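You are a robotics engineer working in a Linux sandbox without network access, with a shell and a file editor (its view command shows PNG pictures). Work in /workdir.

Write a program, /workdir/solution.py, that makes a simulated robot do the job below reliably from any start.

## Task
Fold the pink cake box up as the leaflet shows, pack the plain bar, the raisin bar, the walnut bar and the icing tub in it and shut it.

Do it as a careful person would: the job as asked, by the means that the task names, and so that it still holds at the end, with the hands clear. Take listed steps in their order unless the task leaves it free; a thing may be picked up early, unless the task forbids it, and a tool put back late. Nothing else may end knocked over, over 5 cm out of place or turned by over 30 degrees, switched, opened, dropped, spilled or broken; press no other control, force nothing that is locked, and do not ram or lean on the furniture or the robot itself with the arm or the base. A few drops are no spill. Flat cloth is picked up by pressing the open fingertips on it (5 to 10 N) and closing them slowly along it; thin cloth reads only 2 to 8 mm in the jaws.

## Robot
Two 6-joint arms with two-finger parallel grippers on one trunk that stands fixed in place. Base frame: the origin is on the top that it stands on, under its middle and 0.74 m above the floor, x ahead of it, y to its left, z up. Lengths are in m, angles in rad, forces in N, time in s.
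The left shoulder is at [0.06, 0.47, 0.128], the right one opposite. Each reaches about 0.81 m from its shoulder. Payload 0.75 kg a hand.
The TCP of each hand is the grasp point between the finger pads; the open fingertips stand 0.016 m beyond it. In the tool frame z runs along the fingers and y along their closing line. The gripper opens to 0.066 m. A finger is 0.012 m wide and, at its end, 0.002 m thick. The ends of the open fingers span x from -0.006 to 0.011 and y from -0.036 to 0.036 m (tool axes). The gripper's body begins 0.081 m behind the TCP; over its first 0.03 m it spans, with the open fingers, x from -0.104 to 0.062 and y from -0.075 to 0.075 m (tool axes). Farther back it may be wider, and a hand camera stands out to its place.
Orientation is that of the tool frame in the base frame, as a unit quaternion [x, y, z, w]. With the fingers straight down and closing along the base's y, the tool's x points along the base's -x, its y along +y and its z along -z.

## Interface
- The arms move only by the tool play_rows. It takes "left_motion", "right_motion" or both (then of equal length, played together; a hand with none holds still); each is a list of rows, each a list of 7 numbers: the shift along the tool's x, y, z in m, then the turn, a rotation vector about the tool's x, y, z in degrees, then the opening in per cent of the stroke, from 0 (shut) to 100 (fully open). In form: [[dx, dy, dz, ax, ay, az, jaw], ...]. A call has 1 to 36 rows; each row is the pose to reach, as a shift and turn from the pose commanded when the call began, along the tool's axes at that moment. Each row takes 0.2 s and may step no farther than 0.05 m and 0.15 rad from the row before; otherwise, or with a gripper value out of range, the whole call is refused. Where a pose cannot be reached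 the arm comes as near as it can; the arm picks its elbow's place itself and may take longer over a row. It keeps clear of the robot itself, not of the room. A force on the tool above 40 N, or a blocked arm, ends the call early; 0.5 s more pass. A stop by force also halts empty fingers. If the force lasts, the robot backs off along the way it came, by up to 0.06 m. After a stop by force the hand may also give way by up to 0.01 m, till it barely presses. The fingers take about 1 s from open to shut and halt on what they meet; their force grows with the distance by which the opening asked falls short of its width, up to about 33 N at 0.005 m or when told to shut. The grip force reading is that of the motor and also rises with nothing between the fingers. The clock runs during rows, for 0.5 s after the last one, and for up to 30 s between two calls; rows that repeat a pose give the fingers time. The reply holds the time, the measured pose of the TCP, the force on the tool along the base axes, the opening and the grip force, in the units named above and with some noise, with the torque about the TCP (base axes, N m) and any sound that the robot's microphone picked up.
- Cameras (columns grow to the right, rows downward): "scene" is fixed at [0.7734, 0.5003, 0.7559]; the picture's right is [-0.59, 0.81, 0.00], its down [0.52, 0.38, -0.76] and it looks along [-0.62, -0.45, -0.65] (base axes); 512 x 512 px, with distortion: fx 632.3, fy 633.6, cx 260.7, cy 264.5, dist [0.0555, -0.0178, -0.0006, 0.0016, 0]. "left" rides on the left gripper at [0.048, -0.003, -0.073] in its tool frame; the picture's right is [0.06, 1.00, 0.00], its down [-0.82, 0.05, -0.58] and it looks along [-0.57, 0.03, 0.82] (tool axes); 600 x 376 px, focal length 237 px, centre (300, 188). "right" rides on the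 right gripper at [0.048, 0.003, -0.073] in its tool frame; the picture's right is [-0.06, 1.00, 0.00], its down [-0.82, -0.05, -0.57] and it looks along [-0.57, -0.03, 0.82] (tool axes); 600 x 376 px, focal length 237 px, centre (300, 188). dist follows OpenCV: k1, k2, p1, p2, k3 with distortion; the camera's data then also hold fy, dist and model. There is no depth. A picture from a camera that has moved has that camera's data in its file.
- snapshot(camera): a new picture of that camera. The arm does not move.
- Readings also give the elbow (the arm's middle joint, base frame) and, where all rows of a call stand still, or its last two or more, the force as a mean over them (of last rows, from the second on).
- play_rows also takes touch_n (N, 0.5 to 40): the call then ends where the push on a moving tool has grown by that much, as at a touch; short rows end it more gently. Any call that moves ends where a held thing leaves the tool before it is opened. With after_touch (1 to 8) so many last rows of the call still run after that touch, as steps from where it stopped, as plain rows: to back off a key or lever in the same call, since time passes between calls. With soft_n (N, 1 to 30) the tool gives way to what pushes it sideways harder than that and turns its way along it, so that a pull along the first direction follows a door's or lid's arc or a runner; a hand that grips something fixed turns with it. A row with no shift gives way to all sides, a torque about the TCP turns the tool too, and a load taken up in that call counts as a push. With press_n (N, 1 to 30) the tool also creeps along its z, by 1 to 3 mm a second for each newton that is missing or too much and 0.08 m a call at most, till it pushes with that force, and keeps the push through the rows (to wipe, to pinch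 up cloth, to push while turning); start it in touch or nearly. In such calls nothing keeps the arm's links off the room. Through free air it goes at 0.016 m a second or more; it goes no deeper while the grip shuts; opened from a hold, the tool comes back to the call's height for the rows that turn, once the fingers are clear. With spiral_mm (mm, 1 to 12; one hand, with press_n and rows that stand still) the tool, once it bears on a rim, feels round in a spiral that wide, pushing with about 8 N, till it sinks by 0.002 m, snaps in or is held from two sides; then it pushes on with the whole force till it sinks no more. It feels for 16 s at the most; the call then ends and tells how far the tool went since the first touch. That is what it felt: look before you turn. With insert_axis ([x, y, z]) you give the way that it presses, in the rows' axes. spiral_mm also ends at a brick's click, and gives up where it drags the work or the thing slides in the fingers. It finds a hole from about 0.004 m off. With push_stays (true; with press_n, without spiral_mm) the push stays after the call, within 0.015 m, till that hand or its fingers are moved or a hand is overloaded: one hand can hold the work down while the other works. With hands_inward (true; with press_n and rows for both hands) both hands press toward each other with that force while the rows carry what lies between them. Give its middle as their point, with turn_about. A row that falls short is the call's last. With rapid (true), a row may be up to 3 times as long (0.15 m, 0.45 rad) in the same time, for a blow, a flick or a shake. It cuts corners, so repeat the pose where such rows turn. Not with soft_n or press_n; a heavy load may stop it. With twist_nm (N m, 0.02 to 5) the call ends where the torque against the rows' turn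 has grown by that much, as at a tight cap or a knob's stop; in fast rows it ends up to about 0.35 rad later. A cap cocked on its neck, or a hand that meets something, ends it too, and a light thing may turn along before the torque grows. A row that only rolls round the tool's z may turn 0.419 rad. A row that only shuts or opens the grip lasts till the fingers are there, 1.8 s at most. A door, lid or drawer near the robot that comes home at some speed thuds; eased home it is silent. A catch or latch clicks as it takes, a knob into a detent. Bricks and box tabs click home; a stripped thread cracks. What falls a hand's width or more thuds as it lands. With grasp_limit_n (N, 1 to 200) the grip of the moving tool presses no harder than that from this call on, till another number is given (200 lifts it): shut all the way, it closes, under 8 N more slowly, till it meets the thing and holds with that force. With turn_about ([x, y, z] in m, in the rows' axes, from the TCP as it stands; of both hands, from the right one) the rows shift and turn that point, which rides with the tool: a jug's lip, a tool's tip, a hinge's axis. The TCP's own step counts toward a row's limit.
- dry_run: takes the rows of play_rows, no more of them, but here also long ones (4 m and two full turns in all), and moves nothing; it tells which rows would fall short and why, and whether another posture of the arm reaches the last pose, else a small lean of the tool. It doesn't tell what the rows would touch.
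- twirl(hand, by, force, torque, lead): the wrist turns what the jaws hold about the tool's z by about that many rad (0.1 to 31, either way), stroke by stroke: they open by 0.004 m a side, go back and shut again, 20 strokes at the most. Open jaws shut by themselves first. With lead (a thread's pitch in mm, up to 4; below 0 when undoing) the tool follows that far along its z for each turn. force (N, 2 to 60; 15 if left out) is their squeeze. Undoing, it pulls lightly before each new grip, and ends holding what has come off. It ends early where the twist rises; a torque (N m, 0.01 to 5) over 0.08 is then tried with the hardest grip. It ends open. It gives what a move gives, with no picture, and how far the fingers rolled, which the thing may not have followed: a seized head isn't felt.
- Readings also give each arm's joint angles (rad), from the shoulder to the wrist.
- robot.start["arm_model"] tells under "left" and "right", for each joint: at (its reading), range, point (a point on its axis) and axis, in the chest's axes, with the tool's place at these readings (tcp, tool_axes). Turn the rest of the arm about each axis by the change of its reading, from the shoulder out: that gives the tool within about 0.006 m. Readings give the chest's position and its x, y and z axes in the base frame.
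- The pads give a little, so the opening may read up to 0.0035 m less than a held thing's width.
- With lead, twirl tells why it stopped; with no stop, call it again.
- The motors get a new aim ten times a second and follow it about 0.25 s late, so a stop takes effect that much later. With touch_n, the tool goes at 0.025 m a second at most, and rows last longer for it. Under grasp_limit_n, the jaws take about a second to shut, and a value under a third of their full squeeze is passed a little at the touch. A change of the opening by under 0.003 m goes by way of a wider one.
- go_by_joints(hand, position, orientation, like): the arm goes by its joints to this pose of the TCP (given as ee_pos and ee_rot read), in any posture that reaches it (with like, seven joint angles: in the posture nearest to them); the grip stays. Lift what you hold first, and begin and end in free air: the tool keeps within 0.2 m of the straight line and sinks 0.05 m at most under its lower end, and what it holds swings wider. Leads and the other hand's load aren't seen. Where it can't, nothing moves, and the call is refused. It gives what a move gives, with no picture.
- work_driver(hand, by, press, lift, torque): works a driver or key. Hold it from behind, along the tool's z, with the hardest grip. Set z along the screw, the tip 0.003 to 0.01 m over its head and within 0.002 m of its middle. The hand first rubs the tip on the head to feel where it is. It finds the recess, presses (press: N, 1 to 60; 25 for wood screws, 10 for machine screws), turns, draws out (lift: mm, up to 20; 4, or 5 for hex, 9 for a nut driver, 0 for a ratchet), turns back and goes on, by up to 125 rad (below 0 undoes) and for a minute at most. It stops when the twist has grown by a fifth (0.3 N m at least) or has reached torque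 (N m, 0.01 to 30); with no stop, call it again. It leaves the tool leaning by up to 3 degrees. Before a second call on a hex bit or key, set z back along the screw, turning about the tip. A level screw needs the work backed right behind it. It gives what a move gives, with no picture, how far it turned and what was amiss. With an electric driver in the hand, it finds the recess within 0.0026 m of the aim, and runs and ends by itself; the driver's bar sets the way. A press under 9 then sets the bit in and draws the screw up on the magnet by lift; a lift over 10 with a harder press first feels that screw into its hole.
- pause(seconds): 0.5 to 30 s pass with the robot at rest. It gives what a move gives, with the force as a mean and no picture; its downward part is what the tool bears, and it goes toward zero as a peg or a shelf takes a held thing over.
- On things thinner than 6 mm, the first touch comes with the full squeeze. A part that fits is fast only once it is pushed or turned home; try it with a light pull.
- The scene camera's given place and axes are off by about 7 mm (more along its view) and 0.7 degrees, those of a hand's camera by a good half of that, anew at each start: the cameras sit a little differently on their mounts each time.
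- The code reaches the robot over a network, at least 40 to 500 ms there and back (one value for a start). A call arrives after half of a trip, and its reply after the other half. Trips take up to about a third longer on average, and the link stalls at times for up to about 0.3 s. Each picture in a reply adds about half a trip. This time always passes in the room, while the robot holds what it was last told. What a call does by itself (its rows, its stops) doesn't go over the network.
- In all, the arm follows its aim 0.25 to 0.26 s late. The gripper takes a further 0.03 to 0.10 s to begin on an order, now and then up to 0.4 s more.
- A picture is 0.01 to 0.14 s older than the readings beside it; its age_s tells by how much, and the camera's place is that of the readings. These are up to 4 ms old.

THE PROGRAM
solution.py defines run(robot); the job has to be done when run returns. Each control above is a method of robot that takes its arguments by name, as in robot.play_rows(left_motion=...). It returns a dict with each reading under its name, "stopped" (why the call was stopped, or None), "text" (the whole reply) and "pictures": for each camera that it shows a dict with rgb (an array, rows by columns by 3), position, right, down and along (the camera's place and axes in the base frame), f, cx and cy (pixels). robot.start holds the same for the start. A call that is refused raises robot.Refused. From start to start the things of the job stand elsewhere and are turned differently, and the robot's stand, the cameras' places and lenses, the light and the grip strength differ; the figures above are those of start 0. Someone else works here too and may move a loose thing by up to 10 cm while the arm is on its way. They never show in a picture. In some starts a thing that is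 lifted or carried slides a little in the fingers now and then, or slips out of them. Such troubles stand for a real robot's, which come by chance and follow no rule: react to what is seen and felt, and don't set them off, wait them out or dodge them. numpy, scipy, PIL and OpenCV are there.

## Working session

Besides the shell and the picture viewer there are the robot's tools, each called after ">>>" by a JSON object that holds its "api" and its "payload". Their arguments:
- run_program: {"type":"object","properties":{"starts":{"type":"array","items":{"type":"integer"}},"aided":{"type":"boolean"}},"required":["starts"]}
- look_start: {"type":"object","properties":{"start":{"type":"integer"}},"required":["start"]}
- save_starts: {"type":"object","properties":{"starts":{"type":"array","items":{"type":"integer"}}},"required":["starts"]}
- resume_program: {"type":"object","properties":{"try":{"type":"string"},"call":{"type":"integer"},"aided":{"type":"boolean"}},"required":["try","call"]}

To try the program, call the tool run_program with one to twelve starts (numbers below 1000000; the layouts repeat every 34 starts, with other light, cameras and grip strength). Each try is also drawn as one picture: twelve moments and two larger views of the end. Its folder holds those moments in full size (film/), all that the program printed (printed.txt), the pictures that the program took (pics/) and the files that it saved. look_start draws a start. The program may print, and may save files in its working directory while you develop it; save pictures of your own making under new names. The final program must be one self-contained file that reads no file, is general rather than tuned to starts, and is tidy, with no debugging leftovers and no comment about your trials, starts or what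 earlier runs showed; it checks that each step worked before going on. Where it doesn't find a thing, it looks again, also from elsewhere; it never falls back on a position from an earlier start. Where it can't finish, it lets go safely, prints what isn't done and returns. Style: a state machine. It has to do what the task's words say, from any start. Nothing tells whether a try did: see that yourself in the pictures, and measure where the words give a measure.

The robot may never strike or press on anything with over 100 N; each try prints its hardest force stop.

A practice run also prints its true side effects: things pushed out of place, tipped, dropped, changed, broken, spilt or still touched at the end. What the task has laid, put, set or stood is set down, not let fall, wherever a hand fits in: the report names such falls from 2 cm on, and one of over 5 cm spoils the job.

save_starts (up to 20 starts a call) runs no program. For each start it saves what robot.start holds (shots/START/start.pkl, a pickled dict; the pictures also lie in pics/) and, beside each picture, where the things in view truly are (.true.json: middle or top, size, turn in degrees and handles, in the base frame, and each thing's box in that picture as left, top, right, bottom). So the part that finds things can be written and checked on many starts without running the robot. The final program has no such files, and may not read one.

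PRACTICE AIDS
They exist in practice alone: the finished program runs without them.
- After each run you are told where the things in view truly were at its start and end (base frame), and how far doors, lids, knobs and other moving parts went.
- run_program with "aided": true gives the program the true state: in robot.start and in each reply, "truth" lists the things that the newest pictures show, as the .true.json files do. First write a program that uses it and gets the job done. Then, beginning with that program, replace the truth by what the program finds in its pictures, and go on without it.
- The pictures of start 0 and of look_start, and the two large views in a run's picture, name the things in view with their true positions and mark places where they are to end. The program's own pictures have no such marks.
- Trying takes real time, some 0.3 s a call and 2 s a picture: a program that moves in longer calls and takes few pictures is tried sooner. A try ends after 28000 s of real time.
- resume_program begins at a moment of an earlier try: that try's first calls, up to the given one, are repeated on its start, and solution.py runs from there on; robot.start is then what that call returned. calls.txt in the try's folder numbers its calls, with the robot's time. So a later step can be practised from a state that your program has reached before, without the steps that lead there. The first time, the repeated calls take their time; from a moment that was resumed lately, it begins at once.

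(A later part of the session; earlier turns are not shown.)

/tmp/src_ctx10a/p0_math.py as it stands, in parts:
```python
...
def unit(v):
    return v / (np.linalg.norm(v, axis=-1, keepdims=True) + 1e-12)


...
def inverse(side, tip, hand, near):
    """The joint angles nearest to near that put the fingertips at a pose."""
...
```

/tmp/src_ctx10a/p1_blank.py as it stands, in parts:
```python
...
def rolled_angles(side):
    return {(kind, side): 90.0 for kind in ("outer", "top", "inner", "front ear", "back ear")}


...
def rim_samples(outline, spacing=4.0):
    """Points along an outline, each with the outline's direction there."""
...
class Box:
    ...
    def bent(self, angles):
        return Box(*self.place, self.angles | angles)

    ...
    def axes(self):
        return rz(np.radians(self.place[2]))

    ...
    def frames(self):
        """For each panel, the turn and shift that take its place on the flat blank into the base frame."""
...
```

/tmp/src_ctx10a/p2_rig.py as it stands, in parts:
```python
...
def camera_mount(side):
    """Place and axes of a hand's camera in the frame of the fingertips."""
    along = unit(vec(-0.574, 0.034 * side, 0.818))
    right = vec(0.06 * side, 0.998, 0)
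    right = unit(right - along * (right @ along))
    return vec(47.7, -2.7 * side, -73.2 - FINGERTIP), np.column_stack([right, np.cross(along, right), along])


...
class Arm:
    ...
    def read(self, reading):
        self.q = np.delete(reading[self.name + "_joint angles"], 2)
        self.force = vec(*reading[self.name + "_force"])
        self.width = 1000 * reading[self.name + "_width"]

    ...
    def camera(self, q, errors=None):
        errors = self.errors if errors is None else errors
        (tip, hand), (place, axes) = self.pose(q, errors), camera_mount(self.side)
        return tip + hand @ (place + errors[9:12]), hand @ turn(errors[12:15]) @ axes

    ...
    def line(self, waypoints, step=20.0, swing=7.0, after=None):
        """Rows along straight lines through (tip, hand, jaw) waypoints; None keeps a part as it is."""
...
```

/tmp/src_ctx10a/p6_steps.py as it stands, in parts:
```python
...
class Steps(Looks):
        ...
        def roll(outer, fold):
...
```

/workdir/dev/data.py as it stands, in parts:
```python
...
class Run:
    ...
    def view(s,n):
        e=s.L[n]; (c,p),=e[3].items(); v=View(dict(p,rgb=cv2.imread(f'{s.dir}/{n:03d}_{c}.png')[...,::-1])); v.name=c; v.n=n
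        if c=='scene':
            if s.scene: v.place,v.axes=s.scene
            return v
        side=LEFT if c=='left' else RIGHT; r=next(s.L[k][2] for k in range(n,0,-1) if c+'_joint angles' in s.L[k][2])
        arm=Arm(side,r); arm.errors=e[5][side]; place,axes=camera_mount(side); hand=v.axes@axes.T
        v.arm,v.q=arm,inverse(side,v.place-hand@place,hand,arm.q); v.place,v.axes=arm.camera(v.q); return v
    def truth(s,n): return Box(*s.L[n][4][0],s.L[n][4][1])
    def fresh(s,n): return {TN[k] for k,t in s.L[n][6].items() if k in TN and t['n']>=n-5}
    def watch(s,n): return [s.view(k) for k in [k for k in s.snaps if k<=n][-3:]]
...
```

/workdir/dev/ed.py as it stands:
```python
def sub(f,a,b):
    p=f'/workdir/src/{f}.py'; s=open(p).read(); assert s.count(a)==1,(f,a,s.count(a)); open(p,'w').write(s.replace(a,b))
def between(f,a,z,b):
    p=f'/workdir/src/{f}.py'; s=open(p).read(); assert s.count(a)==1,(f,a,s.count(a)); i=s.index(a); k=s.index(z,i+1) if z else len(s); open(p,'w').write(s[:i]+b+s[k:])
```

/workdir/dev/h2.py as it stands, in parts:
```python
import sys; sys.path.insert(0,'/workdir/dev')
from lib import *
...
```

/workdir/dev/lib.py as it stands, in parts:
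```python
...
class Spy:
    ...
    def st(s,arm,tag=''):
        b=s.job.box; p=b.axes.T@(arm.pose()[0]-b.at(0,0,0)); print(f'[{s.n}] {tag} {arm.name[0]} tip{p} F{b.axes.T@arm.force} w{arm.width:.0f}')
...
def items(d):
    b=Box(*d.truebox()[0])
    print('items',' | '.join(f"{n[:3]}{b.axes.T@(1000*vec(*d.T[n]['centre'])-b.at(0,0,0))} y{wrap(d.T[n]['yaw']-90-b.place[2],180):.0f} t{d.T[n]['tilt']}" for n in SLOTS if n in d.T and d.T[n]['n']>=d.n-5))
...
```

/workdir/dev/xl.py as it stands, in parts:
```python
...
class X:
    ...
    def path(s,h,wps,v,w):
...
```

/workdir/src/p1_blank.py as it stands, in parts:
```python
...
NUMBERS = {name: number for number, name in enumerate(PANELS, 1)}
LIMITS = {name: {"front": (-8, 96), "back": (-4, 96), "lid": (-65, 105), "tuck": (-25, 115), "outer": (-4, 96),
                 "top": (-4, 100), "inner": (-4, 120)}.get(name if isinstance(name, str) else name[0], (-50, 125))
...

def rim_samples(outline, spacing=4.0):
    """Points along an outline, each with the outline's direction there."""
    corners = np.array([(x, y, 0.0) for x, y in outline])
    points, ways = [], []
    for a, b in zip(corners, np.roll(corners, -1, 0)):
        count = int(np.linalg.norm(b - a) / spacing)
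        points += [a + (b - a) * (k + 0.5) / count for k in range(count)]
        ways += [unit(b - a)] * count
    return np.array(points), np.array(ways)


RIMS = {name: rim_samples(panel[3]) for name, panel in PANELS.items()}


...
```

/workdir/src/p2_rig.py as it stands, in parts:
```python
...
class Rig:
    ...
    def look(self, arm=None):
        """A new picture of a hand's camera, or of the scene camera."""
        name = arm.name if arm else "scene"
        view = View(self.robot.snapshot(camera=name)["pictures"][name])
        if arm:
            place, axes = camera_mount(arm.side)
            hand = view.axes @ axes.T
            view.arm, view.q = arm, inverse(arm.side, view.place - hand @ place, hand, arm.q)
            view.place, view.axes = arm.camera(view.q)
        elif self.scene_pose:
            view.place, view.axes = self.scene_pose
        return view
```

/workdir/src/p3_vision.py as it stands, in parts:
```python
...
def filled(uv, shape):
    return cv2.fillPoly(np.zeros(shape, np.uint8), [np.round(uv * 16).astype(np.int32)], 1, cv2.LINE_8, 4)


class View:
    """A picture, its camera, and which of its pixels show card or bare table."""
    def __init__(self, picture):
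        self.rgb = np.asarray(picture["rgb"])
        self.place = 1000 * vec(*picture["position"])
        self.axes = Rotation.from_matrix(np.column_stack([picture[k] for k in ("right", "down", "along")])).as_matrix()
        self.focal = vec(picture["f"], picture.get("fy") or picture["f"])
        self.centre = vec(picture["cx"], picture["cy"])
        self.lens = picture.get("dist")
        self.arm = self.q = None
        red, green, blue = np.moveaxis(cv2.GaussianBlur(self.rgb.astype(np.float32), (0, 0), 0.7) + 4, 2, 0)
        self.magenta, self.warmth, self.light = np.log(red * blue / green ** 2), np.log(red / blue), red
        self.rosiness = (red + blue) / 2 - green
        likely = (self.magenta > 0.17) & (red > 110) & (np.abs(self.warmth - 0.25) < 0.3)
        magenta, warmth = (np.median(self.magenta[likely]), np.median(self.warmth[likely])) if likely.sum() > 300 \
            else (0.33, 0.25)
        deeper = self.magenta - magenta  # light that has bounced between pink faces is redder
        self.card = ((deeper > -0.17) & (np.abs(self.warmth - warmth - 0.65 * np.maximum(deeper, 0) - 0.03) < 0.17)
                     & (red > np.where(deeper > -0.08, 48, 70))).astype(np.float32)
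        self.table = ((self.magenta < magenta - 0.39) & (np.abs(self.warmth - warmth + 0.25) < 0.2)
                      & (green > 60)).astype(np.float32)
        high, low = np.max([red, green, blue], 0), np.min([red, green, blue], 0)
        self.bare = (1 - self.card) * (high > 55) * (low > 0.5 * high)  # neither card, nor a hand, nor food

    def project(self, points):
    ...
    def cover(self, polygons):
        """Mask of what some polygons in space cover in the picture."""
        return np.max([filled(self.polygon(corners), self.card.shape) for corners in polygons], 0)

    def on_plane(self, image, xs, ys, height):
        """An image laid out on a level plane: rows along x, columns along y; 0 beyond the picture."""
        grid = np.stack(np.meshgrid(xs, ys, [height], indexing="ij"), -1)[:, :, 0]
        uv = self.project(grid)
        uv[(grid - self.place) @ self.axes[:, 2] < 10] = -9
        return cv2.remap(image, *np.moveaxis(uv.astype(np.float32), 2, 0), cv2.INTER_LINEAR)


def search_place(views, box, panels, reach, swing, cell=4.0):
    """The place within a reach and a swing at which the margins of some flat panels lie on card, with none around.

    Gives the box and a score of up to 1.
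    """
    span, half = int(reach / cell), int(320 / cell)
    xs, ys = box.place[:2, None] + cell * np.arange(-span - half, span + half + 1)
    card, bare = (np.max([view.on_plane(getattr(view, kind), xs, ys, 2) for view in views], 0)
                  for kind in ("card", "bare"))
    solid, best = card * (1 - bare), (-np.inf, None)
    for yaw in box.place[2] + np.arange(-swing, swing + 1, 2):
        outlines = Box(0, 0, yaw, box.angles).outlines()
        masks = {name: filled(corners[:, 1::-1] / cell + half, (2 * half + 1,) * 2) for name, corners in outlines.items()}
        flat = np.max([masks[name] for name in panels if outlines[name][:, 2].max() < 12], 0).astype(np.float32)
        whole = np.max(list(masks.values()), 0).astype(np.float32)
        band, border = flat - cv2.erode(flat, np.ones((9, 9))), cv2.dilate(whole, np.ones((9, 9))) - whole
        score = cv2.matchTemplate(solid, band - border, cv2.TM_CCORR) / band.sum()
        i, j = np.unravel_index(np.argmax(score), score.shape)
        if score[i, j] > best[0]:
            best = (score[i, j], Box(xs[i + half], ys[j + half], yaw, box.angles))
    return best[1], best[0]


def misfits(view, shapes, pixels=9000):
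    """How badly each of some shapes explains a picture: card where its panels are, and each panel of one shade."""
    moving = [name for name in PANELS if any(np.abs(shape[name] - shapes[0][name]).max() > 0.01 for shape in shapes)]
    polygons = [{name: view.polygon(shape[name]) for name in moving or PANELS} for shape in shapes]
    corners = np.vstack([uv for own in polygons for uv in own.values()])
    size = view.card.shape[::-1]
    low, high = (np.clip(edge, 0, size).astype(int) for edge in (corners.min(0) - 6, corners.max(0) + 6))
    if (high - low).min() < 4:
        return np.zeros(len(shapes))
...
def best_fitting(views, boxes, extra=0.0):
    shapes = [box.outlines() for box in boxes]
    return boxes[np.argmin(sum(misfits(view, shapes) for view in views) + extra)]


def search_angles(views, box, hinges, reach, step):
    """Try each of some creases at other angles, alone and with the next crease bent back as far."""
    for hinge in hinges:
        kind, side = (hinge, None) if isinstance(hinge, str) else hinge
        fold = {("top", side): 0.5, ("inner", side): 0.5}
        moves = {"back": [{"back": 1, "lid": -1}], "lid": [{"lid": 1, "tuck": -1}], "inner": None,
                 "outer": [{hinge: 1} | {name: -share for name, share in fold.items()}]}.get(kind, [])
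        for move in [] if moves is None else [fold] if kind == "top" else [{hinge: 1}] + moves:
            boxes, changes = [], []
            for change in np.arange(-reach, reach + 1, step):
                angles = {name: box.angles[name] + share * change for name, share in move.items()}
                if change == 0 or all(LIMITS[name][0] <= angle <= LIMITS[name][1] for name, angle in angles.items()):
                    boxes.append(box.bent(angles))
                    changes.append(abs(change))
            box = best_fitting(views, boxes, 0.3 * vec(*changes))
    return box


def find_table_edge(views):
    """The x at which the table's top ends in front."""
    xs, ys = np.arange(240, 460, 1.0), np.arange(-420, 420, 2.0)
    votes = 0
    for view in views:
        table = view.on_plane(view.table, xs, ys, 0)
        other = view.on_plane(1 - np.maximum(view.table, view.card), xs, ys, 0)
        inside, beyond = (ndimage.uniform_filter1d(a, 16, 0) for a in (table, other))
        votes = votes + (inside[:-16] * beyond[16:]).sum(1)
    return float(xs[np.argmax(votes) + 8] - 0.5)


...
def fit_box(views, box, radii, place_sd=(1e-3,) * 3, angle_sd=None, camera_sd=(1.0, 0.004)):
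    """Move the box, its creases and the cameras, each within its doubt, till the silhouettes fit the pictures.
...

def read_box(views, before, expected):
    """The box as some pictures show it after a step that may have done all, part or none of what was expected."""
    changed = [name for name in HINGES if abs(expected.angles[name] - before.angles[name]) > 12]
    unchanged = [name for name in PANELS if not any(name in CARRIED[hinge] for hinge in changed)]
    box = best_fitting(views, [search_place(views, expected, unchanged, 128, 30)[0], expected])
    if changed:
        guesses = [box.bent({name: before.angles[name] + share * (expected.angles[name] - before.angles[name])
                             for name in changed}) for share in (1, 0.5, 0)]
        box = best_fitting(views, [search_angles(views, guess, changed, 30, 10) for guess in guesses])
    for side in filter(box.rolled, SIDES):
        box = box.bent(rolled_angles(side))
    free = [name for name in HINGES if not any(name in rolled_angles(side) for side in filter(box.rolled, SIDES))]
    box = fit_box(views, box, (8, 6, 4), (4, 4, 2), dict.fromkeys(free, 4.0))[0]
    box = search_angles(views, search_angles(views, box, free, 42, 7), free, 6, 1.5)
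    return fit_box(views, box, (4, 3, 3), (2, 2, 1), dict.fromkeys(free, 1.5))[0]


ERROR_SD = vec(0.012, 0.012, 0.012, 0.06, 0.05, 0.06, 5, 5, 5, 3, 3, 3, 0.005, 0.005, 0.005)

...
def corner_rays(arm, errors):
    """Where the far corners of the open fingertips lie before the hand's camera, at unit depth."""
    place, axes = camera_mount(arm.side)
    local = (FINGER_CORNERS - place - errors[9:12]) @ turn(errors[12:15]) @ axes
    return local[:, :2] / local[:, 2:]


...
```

View /workdir/v/a.png

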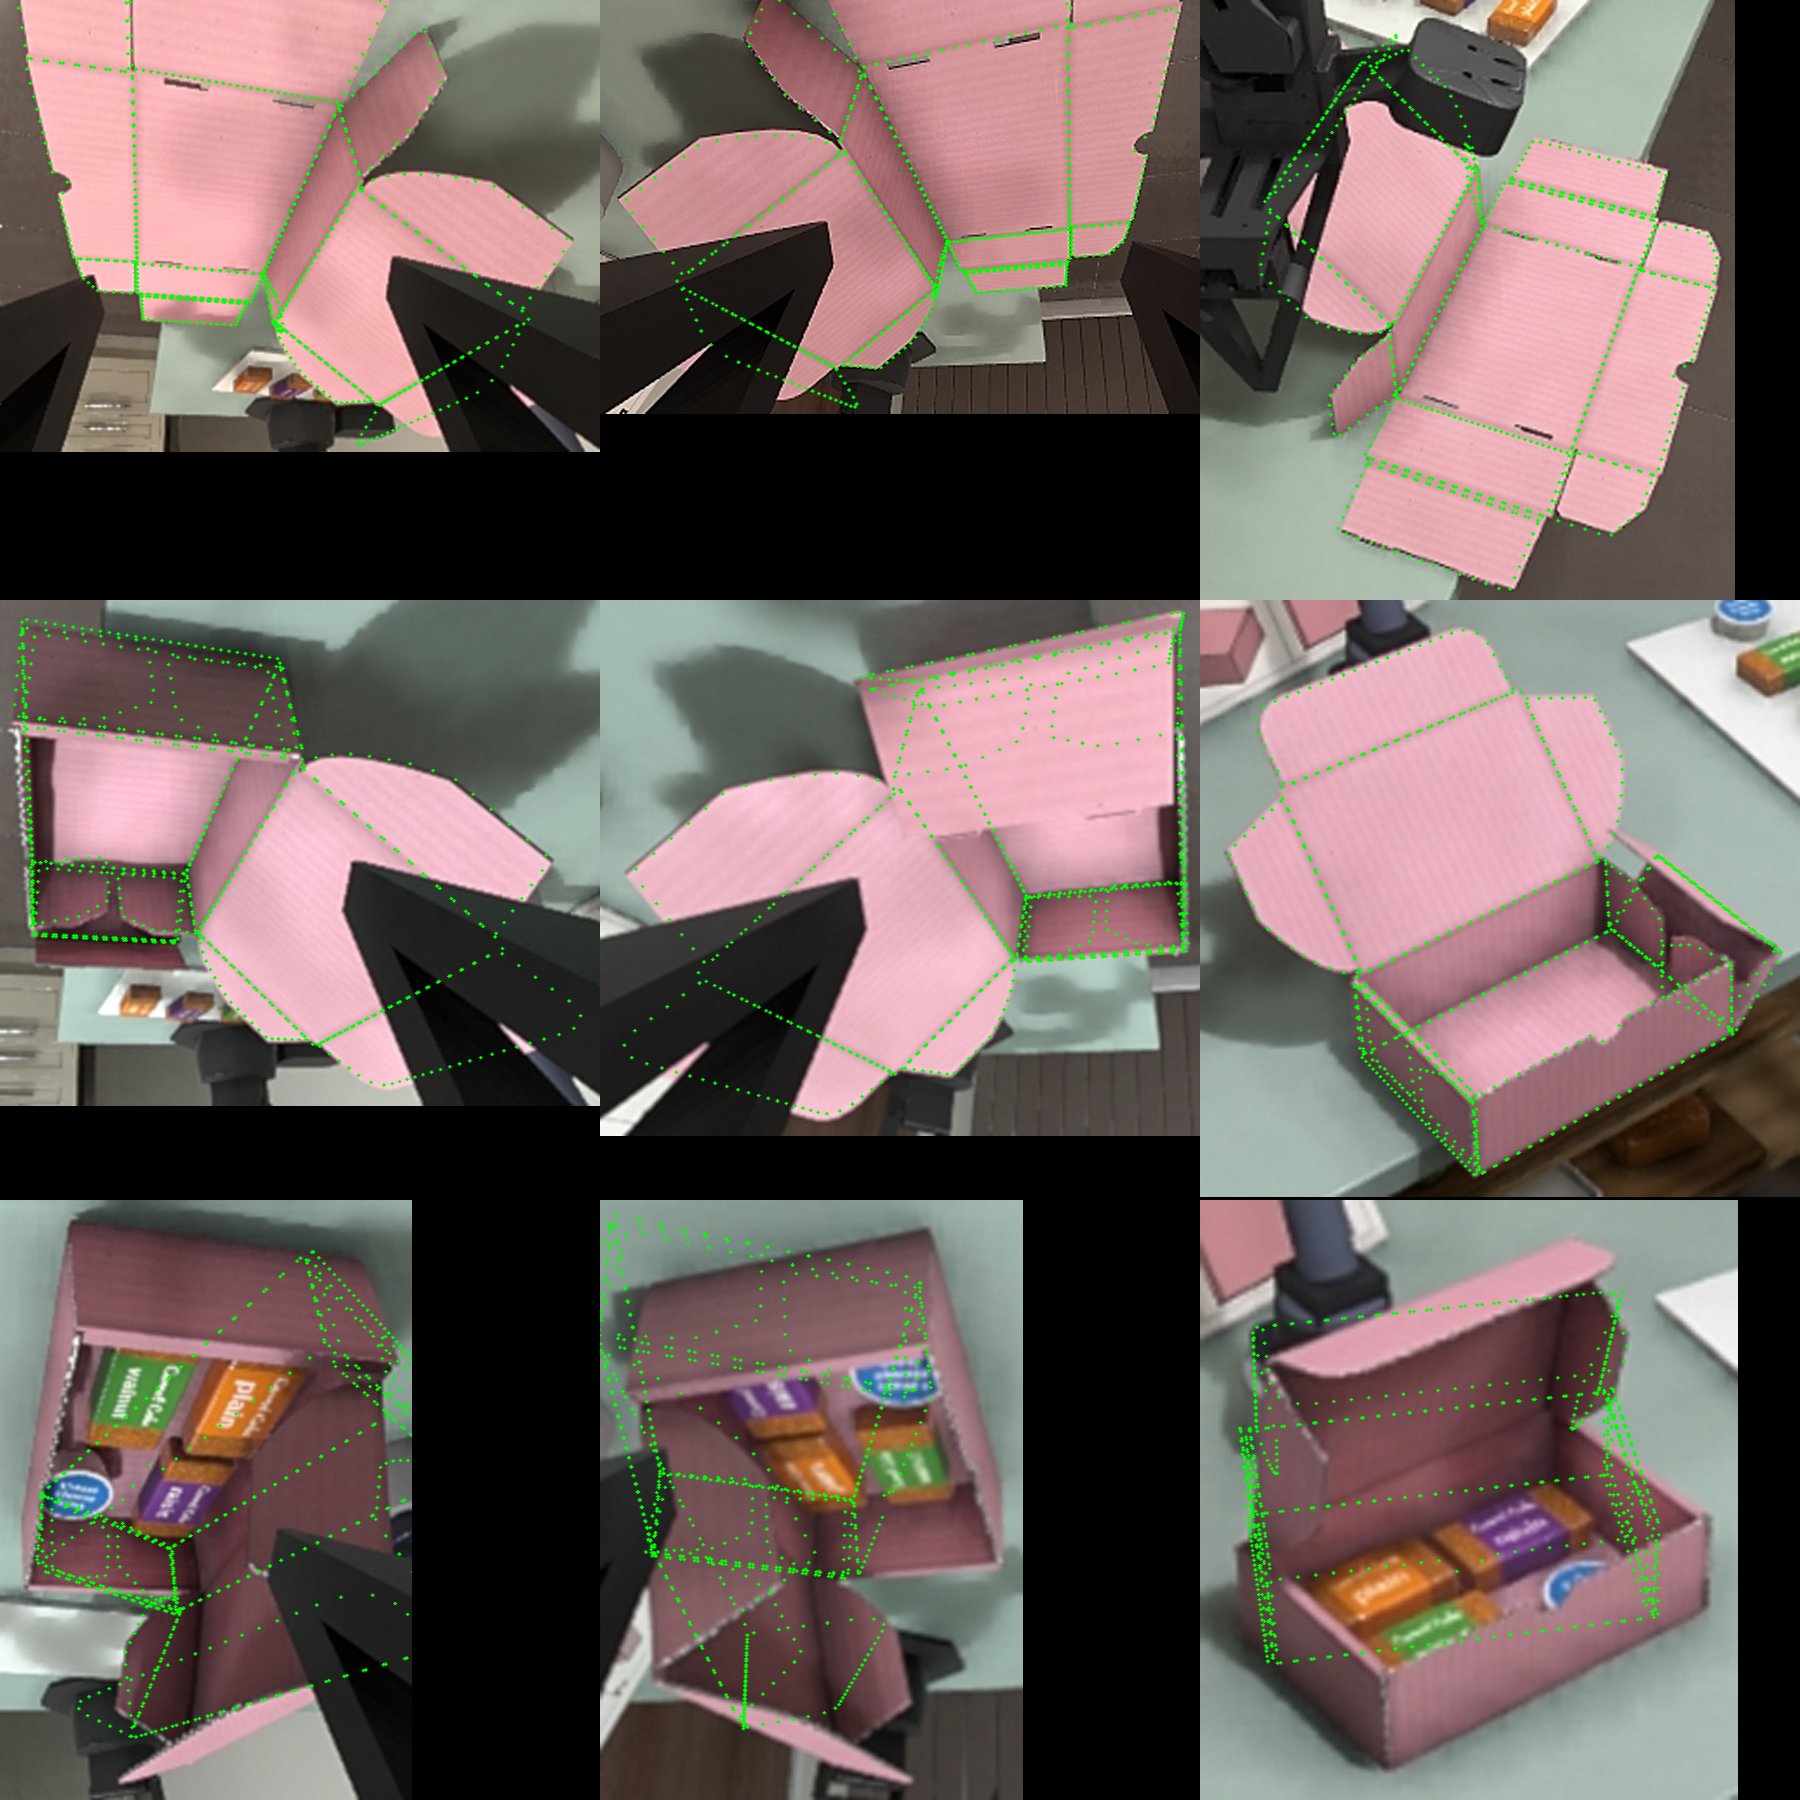

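```bash
cd /workdir; cat > /tmp/e2.py <<'E'
import sys; sys.path.insert(0,'/workdir/dev')
from ed import *
between('p3_vision','def search_place(','def misfits(','''def search_place(views, box, reach, swing, cell=4.0):
    """The place within a reach and a swing at which the box's rims lie on card in all views, and their share that does."""
    rims = np.vstack([RIMS[name][2][::2] @ axes.T + shift for name, (axes, shift) in Box(0, 0, 0, box.angles).frames().items()])
    span, half = int(reach / cell), int(np.hypot(*rims.T[:2]).max() / cell) + 1
    xs, ys = box.place[:2, None] + cell * np.arange(-span - half, span + half + 1)
    levels = np.round(rims[:, 2] / 8).astype(int)
    votes = {level: sum(view.on_plane(view.card - view.bare, xs, ys, 8 * level + HALF_CARD) for view in views)
             for level in set(levels)}
    best = (-np.inf, None)
    for yaw in box.place[2] + np.arange(-swing, swing + 1, 2):
        cells = np.round(rims @ rz(np.radians(yaw)).T / cell + half).astype(int)
        score = sum(votes[level][i:i + 2 * span + 1, j:j + 2 * span + 1] for (i, j, _), level in zip(cells, levels))
        score = cv2.blur(score, (2, 2)) if span else score
        i, j = np.unravel_index(np.argmax(score), score.shape)
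        if score[i, j] > best[0]:
            best = (score[i, j], Box(xs[i + half] - cell / 2, ys[j + half] - cell / 2, yaw, box.angles))
    return best[1], best[0] / len(rims) / len(views)


''')
sub('p3_vision',"score = cv2.blur(score, (2, 2)) if span else score","score = cv2.blur(score, (2, 2))")
between('p1_blank','def rim_samples(','RIMS =','''def rim_samples(outline, spacing=4.0):
    """Points along an outline, the outline's direction there, and points just inside it."""
    corners = np.array([(x, y, 0.0) for x, y in outline])
    points, ways = [], []
    for a, b in zip(corners, np.roll(corners, -1, 0)):
        count = int(np.linalg.norm(b - a) / spacing)
        points += [a + (b - a) * (k + 0.5) / count for k in range(count)]
        ways += [unit(b - a)] * count
    points = np.array(points)
    return points, np.array(ways), points + 4 * unit(corners.mean(0) - points)


''')
sub('p1_blank','"tuck": (-25, 115)','"tuck": (-3, 115)')
between('p3_vision','def search_angles(','def find_table_edge(','''def search_angles(views, box, hinges, reach, step, cost=0.3):
    """Try each of some creases at other angles, alone and with the next crease bent back as far; a degree has a cost."""
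    for hinge in hinges:
        kind, side = (hinge, None) if isinstance(hinge, str) else hinge
        fold = {("top", side): 0.5, ("inner", side): 0.5}
        moves = {"back": [{"back": 1, "lid": -1}], "lid": [{"lid": 1, "tuck": -1}], "inner": None,
                 "outer": [{hinge: 1} | {name: -share for name, share in fold.items()}]}.get(kind, [])
        for move in [] if moves is None else [fold] if kind == "top" else [{hinge: 1}] + moves:
            boxes, changes = [], []
            for change in np.arange(-reach, reach + 1, step):
                angles = {name: box.angles[name] + share * change for name, share in move.items()}
                if change == 0 or all(LIMITS[name][0] <= angle <= LIMITS[name][1] for name, angle in angles.items()):
                    boxes.append(box.bent(angles))
                    changes.append(abs(change))
            box = best_fitting(views, boxes, cost * vec(*changes))
    return box


''')
between('p3_vision','def read_box(','ERROR_SD =','''def read_box(views, before, expected):
    """The box as some pictures show it after a step that may have done all, part or none of what was expected."""
    changed = [name for name in HINGES if abs(expected.angles[name] - before.angles[name]) > 12]
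    guesses = [expected.bent({name: before.angles[name] + share * (expected.angles[name] - before.angles[name])
                              for name in changed}) for share in ((1, 0.5, 0) if changed else (1,))]
    guesses = [best_fitting(views, [guess, search_place(views, guess, 120, 36)[0]]) for guess in guesses]
    box = best_fitting(views, [search_angles(views, guess, changed, 30, 10) for guess in guesses])
    for side in filter(box.rolled, SIDES):
        box = box.bent(rolled_angles(side))
    free = [name for name in HINGES if not any(name in rolled_angles(side) for side in filter(box.rolled, SIDES))]
    box = fit_box(views, box, (8, 6, 4), (4, 4, 2), dict.fromkeys(free, 4.0))[0]
    box = search_angles(views, search_angles(views, box, free, 42, 7, 2.5), free, 6, 1.5, 1.5)
    box = fit_box(views, box, (4, 3, 3), (2, 2, 1), dict.fromkeys(free, 1.5))[0]
    return box.bent({name: float(np.clip(box.angles[name], *LIMITS[name])) for name in free})


''')
E
python3 /tmp/e2.py; cd dev; export OMP_NUM_THREADS=1 OPENBLAS_NUM_THREADS=1; cat t_find.py; sed -i 's/search_place(.*)/search_place([v],Box(220,-80,0),200,56)/' t_find.py; time python3 t_obs.py '045_*' > /tmp/obs.txt; cat /tmp/obs.txt | grep -v "shut the lid"
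```

```text
from data import *
for k in range(34):
    st=pickle.load(open(f'/workdir/shots/{k}/start.pkl','rb')); t=json.load(open(glob.glob(f'/workdir/shots/{k}/pics/*scene.true.json')[0])); t=t if isinstance(t,list) else t.get('things',t)
    b=[x for x in t if x['name']=='pink cake box'][0]; p=vec(b['centre'][0]*1000,b['centre'][1]*1000,wrap(b['yaw']-90,180))
    t0=time.time(); B,sc=search_place([View(st['pictures']['scene'])],Box(220,-80,0),PANELS,200,56); print(k,B.place-p,f'{sc:.2f}',end=' | ')
print(time.time()-t0)
_start1 96 fold the back wall [1.2 1.2 1. ] {'fe-': '7/-0', 'front': '16/1'}
_start1 113  for the back wall [2.4 0.6 0.5] {'fe-': '8/-0', 'front': '12/1'}
_start1 253 ox up for the ears [1.6 1.5 0.9] {'fe-': '14/4'}
_start1 275 old the right ears [1.5 1.5 0.3] {'fe-': '76/87'}
_start1 338 fold the left ears [1.5 2.9 0.7] {'fe-': '77/87'}
_start1 435 roll the left wall [2.2 0.2 0.1] {'in+': '88/26', 'top+': '85/60', 'fe+': '97/89'}
_start1 654 pack the icing tub [-1.   1.   1.1] {'front': '96/90'}
_start1 692 tray to the things [-1.4 -0.2  0.1] {'wing+': '102/92'}
_start1 702 tray to the things [-0.3 -1.1  0.1] {'wing+': '98/92'}
start11 109 fold the back wall [-0.   1.4  0. ] {'lid': '-18/-4', 'back': '74/66', 'tuck': '13/-1', 'be-': '-3/4'}
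start11 128  for the back wall [0.1 0.7 0. ] {'lid': '-10/-4', 'tuck': '6/-1'}
start11 349 fold the left ears [1.2 0.  0.6] {'fe-': '77/87'}
start11 414 oll the right wall [1.7 1.7 0.9] {'be-': '82/90'}
start11 449 roll the left wall [ 1.2 -0.3 -0.3] {'wing-': '-36/-27'}
start13 211 ox up for the ears [ 0.7 -0.9 -0.1] {'fe-': '8/-4'}
start13 562 pack the icing tub [ 2.  -0.1 -0. ] {'front': '94/88'}
start13 590 crease the tuck [ 0.9 -0.9  0.1] {'wing+': '99/90'}
start16 300 oll the right wall [0.1 0.9 0.1] {'be-': '82/90'}
start16 540 crease the tuck [-0.8 -0.3  0.2] {'wing+': '101/93'}
start19 58  for the back wall [-0.3  0.1  0. ] {'be+': '-48/0'}
start19 76  for the back wall [-0.1 -1.  -0. ] {'be+': '-49/0'}
start19 93  for the back wall [-0.  -0.3  0.1] {'be+': '-49/0'}
start22 103 fold the back wall [-2.1  0.2  0.7] {'tuck': '6/-0'}
start22 259 oll the right wall [0.1 1.  0.7] {'fe-': '100/90'}
start22 504 crease the tuck [-1.9  0.3  0.7] {'wing-': '98/91'}
start25 135 fold the back wall [-1.1 -1.5  0.5] {'tuck': '49/-0'}
start25 156 for the front wall [-0.4 -1.7  0.2] {'tuck': '92/-0'}
start25 185 old the front wall [-0.6 -1.6  0.3] {'tuck': '97/-0'}
start25 226 old the right ears [-0.6 -2.2 -0. ] {'tuck': '73/-0', 'fe-': '85/92'}
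start25 269 fold the left ears [-0.4 -2.7  0.1] {'tuck': '78/-0', 'fe-': '85/92'}
start25 290 for the side walls [ 0.2 -0.8  0.5] {'tuck': '88/-0', 'fe-': '84/92'}
start25 321 oll the right wall [ 0.3 -1.2 -0.4] {'tuck': '76/-0'}
start25 353 oll the right wall [ 0.3 -1.3  0. ] {'out-': '83/90', 'tuck': '73/-0', 'be-': '101/90', 'fe-': '96/90'}
start25 385 roll the left wall [-0.1 -1.9 -0.2] {'tuck': '72/-0'}
start25 398 tray to the things [ 0.6 -0.8 -0.2] {'tuck': '79/-0'}
start25 563 pack the icing tub [ 2.5 -0.4  0.2] {'front': '95/89'}
start25 602 tray to the things [ 0.  -0.  -0.5] {'wing+': '97/88', 'wing-': '99/92', 'front': '96/89'}
start25 616 tray to the things [-0.1 -0.5 -0.2] {'wing+': '102/89', 'front': '96/89'}
start28 455 roll the left wall [0.8 0.7 0.4] {'fe+': '112/89'}
start28 481 roll the left wall [ 0.1  0.9 -0.3] {'fe+': '111/89'}
start28 679 ack the walnut bar [ 0.5  1.2 -0. ] {'front': '96/87'}
start28 705 pack the icing tub [1.2 0.  0.3] {'front': '94/87'}
start28 732 crease the tuck [-0.7 -0.6  0.2] {'wing+': '100/92'}
start33 180 old the right ears [ 1.6  0.  -0.6] {'fe-': '4/-3'}
start33 200 ox up for the ears [1.5 0.1 0.1] {'fe-': '10/-3'}
start33 594 tray to the things [-0.5 -0.5 -0.6] {'wing+': '100/90', 'wing-': '99/93'}
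start33 606 tray to the things [-0.9  0.2 -0.6] {'wing+': '98/90', 'wing-': '100/93'}
_start4 139 fold the back wall [ 0.4 -0.9 -0.5] {'tuck': '6/-0'}
_start4 554 crease the tuck [-0.1 -0.7 -0.1] {'wing+': '101/91'}
_start6 102 fold the back wall [ 1.5  1.7 -0.3] {'lid': '-15/-40', 'back': '64/81', 'be-': '-1/-17', 'be+': '-36/-24'}
_start6 124 for the front wall [ 1.1 -0.3  0.2] {'lid': '-26/-43', 'back': '69/81', 'be-': '-11/-17', 'be+': '-13/-23'}
_start6 314 oll the right wall [ 0.3  0.1 -0.7] {'top-': '86/36', 'be-': '90/84'}
_start6 346 oll the right wall [ 0.4  0.7 -0.5] {'top-': '87/36', 'be-': '92/84', 'fe-': '95/88'}
_start6 375 oll the right wall [ 1.  -0.7 -0.5] {'top-': '93/36', 'be-': '96/84', 'fe-': '99/88'}
_start9 631 crease the tuck [ 0.5 -0.7 -0.6] {'wing+': '98/91'}
place mean [0.3 0.1 0. ] sd [1.  0.9 0.4] time 2.7511725572198276
back:0.1±0.6 back^:0.1±0.8 be:-0.1±1.0 be^:0.5±0.0 fe:-0.0±1.6 fe^:0.4±0.1 front:1.7±1.4 front^:3.1±1.1 in:-1.0±1.2 in^:-1.0±0.7 lid:-0.1±1.0 lid^:1.8±1.3 out:1.0±1.1 out^:0.5±0.0 top:-0.9±1.3 top^:1.6±0.7 tuck:-1.3±2.0 tuck^:-2.4±1.7 wing:-0.3±1.2 wing^:1.3±1.7
real	5m50.036s
user	10m40.910s
sys	0m0.873s
```

```bash
cd /workdir/dev; export OMP_NUM_THREADS=1 OPENBLAS_NUM_THREADS=1; python3 ov.py 045_start25:156:m 045_start6:102:e:m 045_start1:96:e:m; python3 - <<'E'
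import cv2
im=cv2.imread('/workdir/v/a.png'); cv2.imwrite('/workdir/v/a.png',cv2.resize(im,None,fx=.75,fy=.75,interpolation=cv2.INTER_AREA))
E
```

```text
(no output)
```

View /workdir/v/a.png

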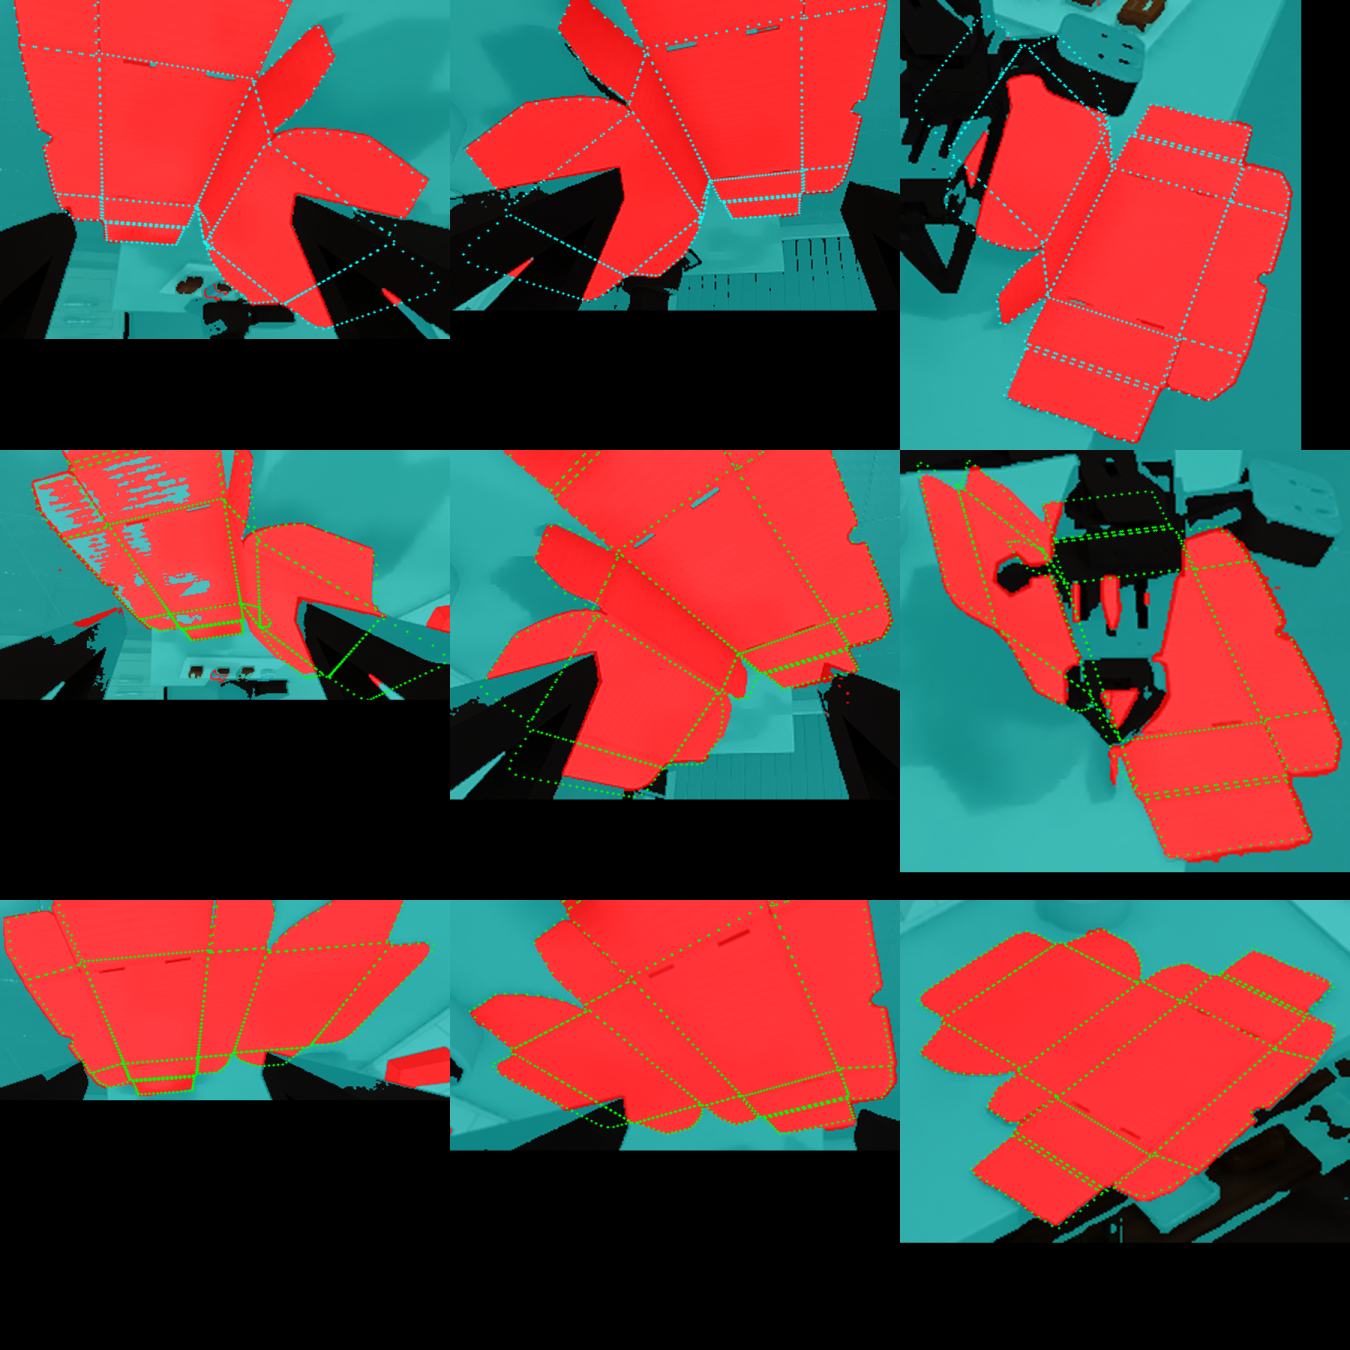

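```bash
cd /workdir/dev; export OMP_NUM_THREADS=1 OPENBLAS_NUM_THREADS=1; python3 - <<'E'
from data import *
rows=[]
for name in ('045_start6','045_start25'):
    R=Run(name); row=[]
    for c in('left','right'):
        ims=[cv2.imread(f'{R.dir}/{n:03d}_{c}.png') for n in R.snaps if c in R.L[n][3]][:22]
        m=np.percentile(ims,85,axis=0).astype(np.uint8)
        for x in range(0,600,50): cv2.line(m,(x,0),(x,376),(0,255,255) if x%100==0 else (90,90,0),1)
        for y in range(0,376,50): cv2.line(m,(0,y),(600,y),(0,255,255) if y%100==0 else (90,90,0),1)
        row.append(m)
    rows.append(np.hstack(row))
cv2.imwrite('/workdir/v/a.png',np.vstack(rows))
R=Run('045_start6'); v=R.watch(102)[0]
m=(v.card==0)&(v.light>200); print(np.percentile(v.rgb[:100,100:250][m[:100,100:250]],[5,50,95],axis=0), np.percentile(v.rgb[:100,100:250][v.card[:100,100:250]>0],[5,50,95],axis=0))
print(np.percentile(v.magenta[:100,100:250][m[:100,100:250]],[5,50,95])*100,np.percentile(v.magenta[v.card>0],[5,50,95])*100)
E
```

```text
[[253. 235. 240.]
 [255. 239. 243.]
 [255. 246. 249.]] [[153.  125.9 121.9]
 [255.  231.  236. ]
 [255.  237.  241. ]]
[ 5.3  8.2 10.5] [ 9.  18.8 35.5]
```

View /workdir/v/a.png

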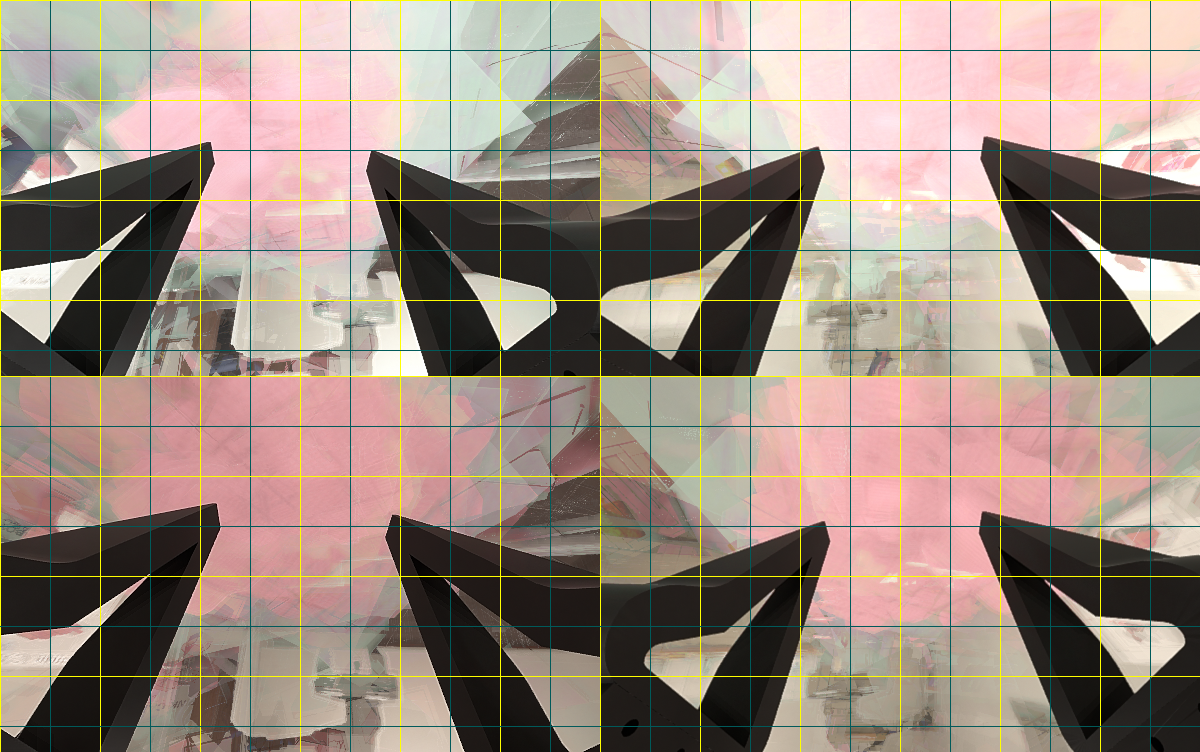

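```bash
cd /workdir; cat > /tmp/e3.py <<'E'
import sys; sys.path.insert(0,'/workdir/dev')
from ed import *
sub('p3_vision','''        self.bare = (1 - self.card) * (high > 55) * (low > 0.5 * high)  # neither card, nor a hand, nor food
''','''        glare = (red > 245) & (green < red)
        self.bare = (1 - self.card) * (high > 55) * (low > 0.5 * high) * ~glare  # where the card is surely not

    def ride(self, arm):
        """Take the picture as that of a hand's camera, whose open fingers may hide card."""
        place, axes = camera_mount(arm.side)
        hand = self.axes @ axes.T
        self.arm, self.q = arm, inverse(arm.side, self.place - hand @ place, hand, arm.q)
        self.place, self.axes = arm.camera(self.q)
        for tip, inward in zip(corner_rays(arm, arm.errors) * self.focal + self.centre, (1, -1)):
            wedge = tip + np.array([(5, -6), (10, 20), (-62, 290), (-300, 290), (-300, 45)]) * (inward, 1)
            self.bare *= 1 - filled(wedge, self.card.shape)

    def mind_pole(self):
        """The robot's pole may hide card too."""
        across = unit(np.cross(self.place, UP))
        upright = [across * x + UP * z for x, z in ((55, 0), (55, 90), (32, 90), (32, 400), (-32, 400), (-32, 90),
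                                                    (-55, 90), (-55, 0))]
        self.bare *= 1 - self.cover([np.array(upright), np.array([rz(k) @ vec(58, 0, 10) for k in range(7)])])
''')
between('p2_rig','        if arm:\n            place, axes = camera_mount','        return view','''        if arm:
            view.ride(arm)
        elif self.scene_pose:
            view.place, view.axes = self.scene_pose
        view.mind_pole()
''')
E
python3 /tmp/e3.py; cd dev; python3 - <<'E'
s=open('data.py').read()
s=s.replace("            if s.scene: v.place,v.axes=s.scene\n            return v","            if s.scene: v.place,v.axes=s.scene\n            v.mind_pole(); return v")
a=s.index("place,axes=camera_mount(side)"); b=s.index("    def truth(")
s=s[:a]+"v.ride(arm); v.mind_pole(); return v\n"+s[b:]
open('data.py','w').write(s)
s=open('t_find.py').read()
s=s.replace("B,sc=search_place([View(st['pictures']['scene'])],Box(220,-80,0),PANELS,200,56)","v=View(st['pictures']['scene']); v.mind_pole(); B,sc=search_place([v],Box(220,-80,0),200,56)")
s=s.replace("B,sc=search_place([v],Box(220,-80,0),200,56); print","B,sc=search_place([v],Box(220,-80,0),200,56); print")
open('t_find.py','w').write(s)
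E
export OMP_NUM_THREADS=1 OPENBLAS_NUM_THREADS=1; python3 t_find.py; time python3 t_obs.py 045_start6 045_start25 045_start11 045_start1 045_start19 | grep -v "shut the lid"
```

```text
_start6 102 fold the back wall [ 1.6  2.2 -0.2] {'lid': '-15/-40', 'wing+': '7/0', 'back': '64/81', 'be-': '-6/-17', 'be+': '-36/-24'}
_start6 124 for the front wall [1.1 0.5 0.3] {'wing+': '7/0', 'back': '66/81', 'be-': '-11/-17', 'be+': '-14/-23', 'lid': '-23/-43'}
_start6 141 for the front wall [1.8 0.1 0.3] {'lid': '-31/-43', 'back': '72/80', 'be+': '-15/-22'}
_start6 314 oll the right wall [ 0.7 -2.6 -0.7] {'wing-': '9/2'}
_start6 346 oll the right wall [ 0.4  0.3 -0.5] {'fe-': '96/88'}
_start6 375 oll the right wall [ 1.  -0.9 -0.4] {'fe-': '99/88', 'be-': '95/84', 'top-': '86/36'}
start25 290 for the side walls [ 0.1 -0.7  0.5] {'fe-': '85/92'}
start25 353 oll the right wall [ 0.3 -0.9  0.1] {'fe-': '96/90', 'out-': '83/90', 'be-': '82/90'}
start25 602 tray to the things [ 0.2 -0.  -0.5] {'wing+': '94/88', 'front': '96/89'}
start25 616 tray to the things [-0.1 -0.5 -0.2] {'wing+': '99/89', 'front': '96/89'}
start11 109 fold the back wall [-0.   1.3  0. ] {'tuck': '13/-1', 'lid': '-18/-4', 'back': '74/66', 'be-': '-3/4'}
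start11 128  for the back wall [ 0.2  0.6 -0. ] {'wing-': '-48/-40', 'lid': '-12/-4'}
start11 172 fold the back wall [0.4 0.8 0.3] {'tuck': '7/-1'}
start11 190 for the front wall [ 0.9  0.6 -0.1] {'fe-': '7/-0'}
start11 208 for the front wall [ 0.5 -0.1 -0.3] {'fe-': '8/-0'}
start11 225 for the front wall [0.9 1.2 0.3] {'fe-': '37/-0'}
start11 349 fold the left ears [ 1.1 -0.1  0.6] {'fe-': '77/87'}
start11 449 roll the left wall [ 1.3 -0.1 -0.5] {'top+': '38/88', 'in+': '36/92', 'fe+': '103/90'}
start11 463 tray to the things [0.8 0.3 0.2] {'top+': '40/88', 'tuck': '6/-0', 'in+': '36/92', 'be+': '82/90', 'fe+': '103/90'}
start11 494 old the right wing [ 0.7  0.6 -0.4] {'top+': '42/88', 'in+': '36/92', 'fe+': '104/90'}
start11 524 fold the left wing [ 1.  -0.  -0.4] {'top+': '44/88', 'tuck': '8/1', 'in+': '35/92', 'fe+': '107/90'}
start11 551 pack the plain bar [0.4 0.6 0.3] {'top+': '47/88', 'tuck': '9/1', 'in+': '37/92', 'fe+': '107/90'}
start11 575 ack the raisin bar [ 0.2  0.4 -0. ] {'top+': '46/88', 'in+': '34/92', 'fe+': '103/90'}
start11 598 ack the walnut bar [0.6 1.3 0.6] {'top+': '50/88', 'in+': '37/92', 'fe+': '103/90'}
start11 623 pack the icing tub [ 0.9  1.  -0.3] {'top+': '54/88', 'in+': '39/92', 'fe+': '103/90'}
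start11 651 crease the tuck [0.5 0.5 0.5] {'top+': '57/88', 'in+': '41/92', 'fe+': '103/90'}
_start1 96 fold the back wall [1.1 1.3 1. ] {'front': '16/1'}
_start1 113  for the back wall [2.2 0.8 0.5] {'fe-': '8/-0', 'front': '12/1'}
_start1 253 ox up for the ears [1.6 1.7 0.9] {'fe-': '14/4'}
_start1 338 fold the left ears [1.4 3.1 0.7] {'fe-': '75/87'}
_start1 356 for the side walls [2.3 0.6 0.3] {'fe-': '78/87'}
_start1 654 pack the icing tub [-1.   1.   1.1] {'front': '96/90'}
_start1 692 tray to the things [-1.4 -0.2  0.1] {'wing+': '100/92'}
_start1 702 tray to the things [-0.3 -1.2  0.1] {'wing+': '104/92'}
start19 58  for the back wall [-0.4 -0.1  0. ] {'be+': '-11/0'}
start19 76  for the back wall [ 0.2 -1.1 -0. ] {'be+': '-11/0'}
start19 93  for the back wall [ 0.1 -0.3  0.1] {'be+': '-11/0'}
place mean [0.6 0.2 0.2] sd [0.9 1.1 0.4] time 3.0619274265000005
back:0.1±0.6 back^:-0.7±1.0 be:-0.2±1.1 be^:0.5±0.6 fe:-0.0±1.5 fe^:0.5±0.1 front:1.6±2.2 front^:3.0±1.0 in:-1.0±1.3 in^:-1.3±0.7 lid:0.6±1.5 lid^:2.0±0.0 out:0.9±1.2 out^:0.5±0.0 top:-0.7±1.1 top^:1.3±1.2 tuck:0.2±3.8 tuck^:-2.4±0.1 wing:0.2±1.5 wing^:1.5±1.9Traceback (most recent call last):
  File "/workdir/dev/t_find.py", line 5, in <module>
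    t0=time.time(); B,sc=search_place([v],Box(220,-80,0),200,56)
                                       ^
NameError: name 'v' is not defined

real	2m25.091s
user	4m25.003s
sys	0m0.498s
```

```bash
cd /workdir/dev; export OMP_NUM_THREADS=1 OPENBLAS_NUM_THREADS=1; python3 - <<'E'
from data import *
for p in sorted(glob.glob('/workdir/runs/04[45]_*')):
    try: R=Run(os.path.basename(p))
    except Exception as e: print(p,e); continue
    ns=[n for n in R.L if R.L[n][4] is not None]
    p0=R.L[ns[0]][4][0]; p1=R.L[R.first][4][0]
    mv=[]
    if len(R.L[R.first])>6:
      last={}
      for n in R.snaps:
        for k,t in (R.L[n][6] or {}).items():
            if k in SLOTS:
                c=1000*vec(*t['centre'])
                if k in last and np.linalg.norm(c-last[k])>3 and c[1]>120 and c[2]<30: mv.append((n,k[:3],np.round(c-last[k]).tolist()))
                last[k]=c
    print(R.name,p1-p0,mv)
E
```

```text
044_start0 [0. 0. 0.] []
044_start10 [0. 0. 0.] []
044_start14 [0. 0. 0.] []
044_start17 [0. 0. 0.] []
044_start2 [0. 0. 0.] []
044_start20 [0. 0. 0.] []
044_start23 [0. 0. 0.] []
044_start26 [0. 0. 0.] []
044_start3 [0. 0. 0.] []
044_start31 [0. 0. 0.] []
044_start5 [0. 0. 0.] []
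044_start8 [0. 0. 0.] []
045_start1 [0. 0. 0.] []
045_start11 [0. 0. 0.] []
045_start13 [0. 0. 0.] []
045_start16 [0. 0. 0.] []
045_start19 [0. 0. 0.] []
045_start22 [0. 0. 0.] []
045_start25 [0. 0. 0.] []
045_start28 [0. 0. 0.] []
045_start33 [0. 0. 0.] [(522, 'ici', [80.0, -12.0, 0.0]), (527, 'ici', [39.0, -17.0, 0.0])]
045_start4 [0. 0. 0.] []
045_start6 [0. 0. 0.] []
045_start9 [0. 0. 0.] [(520, 'rai', [51.0, -34.0, 0.0])]
```

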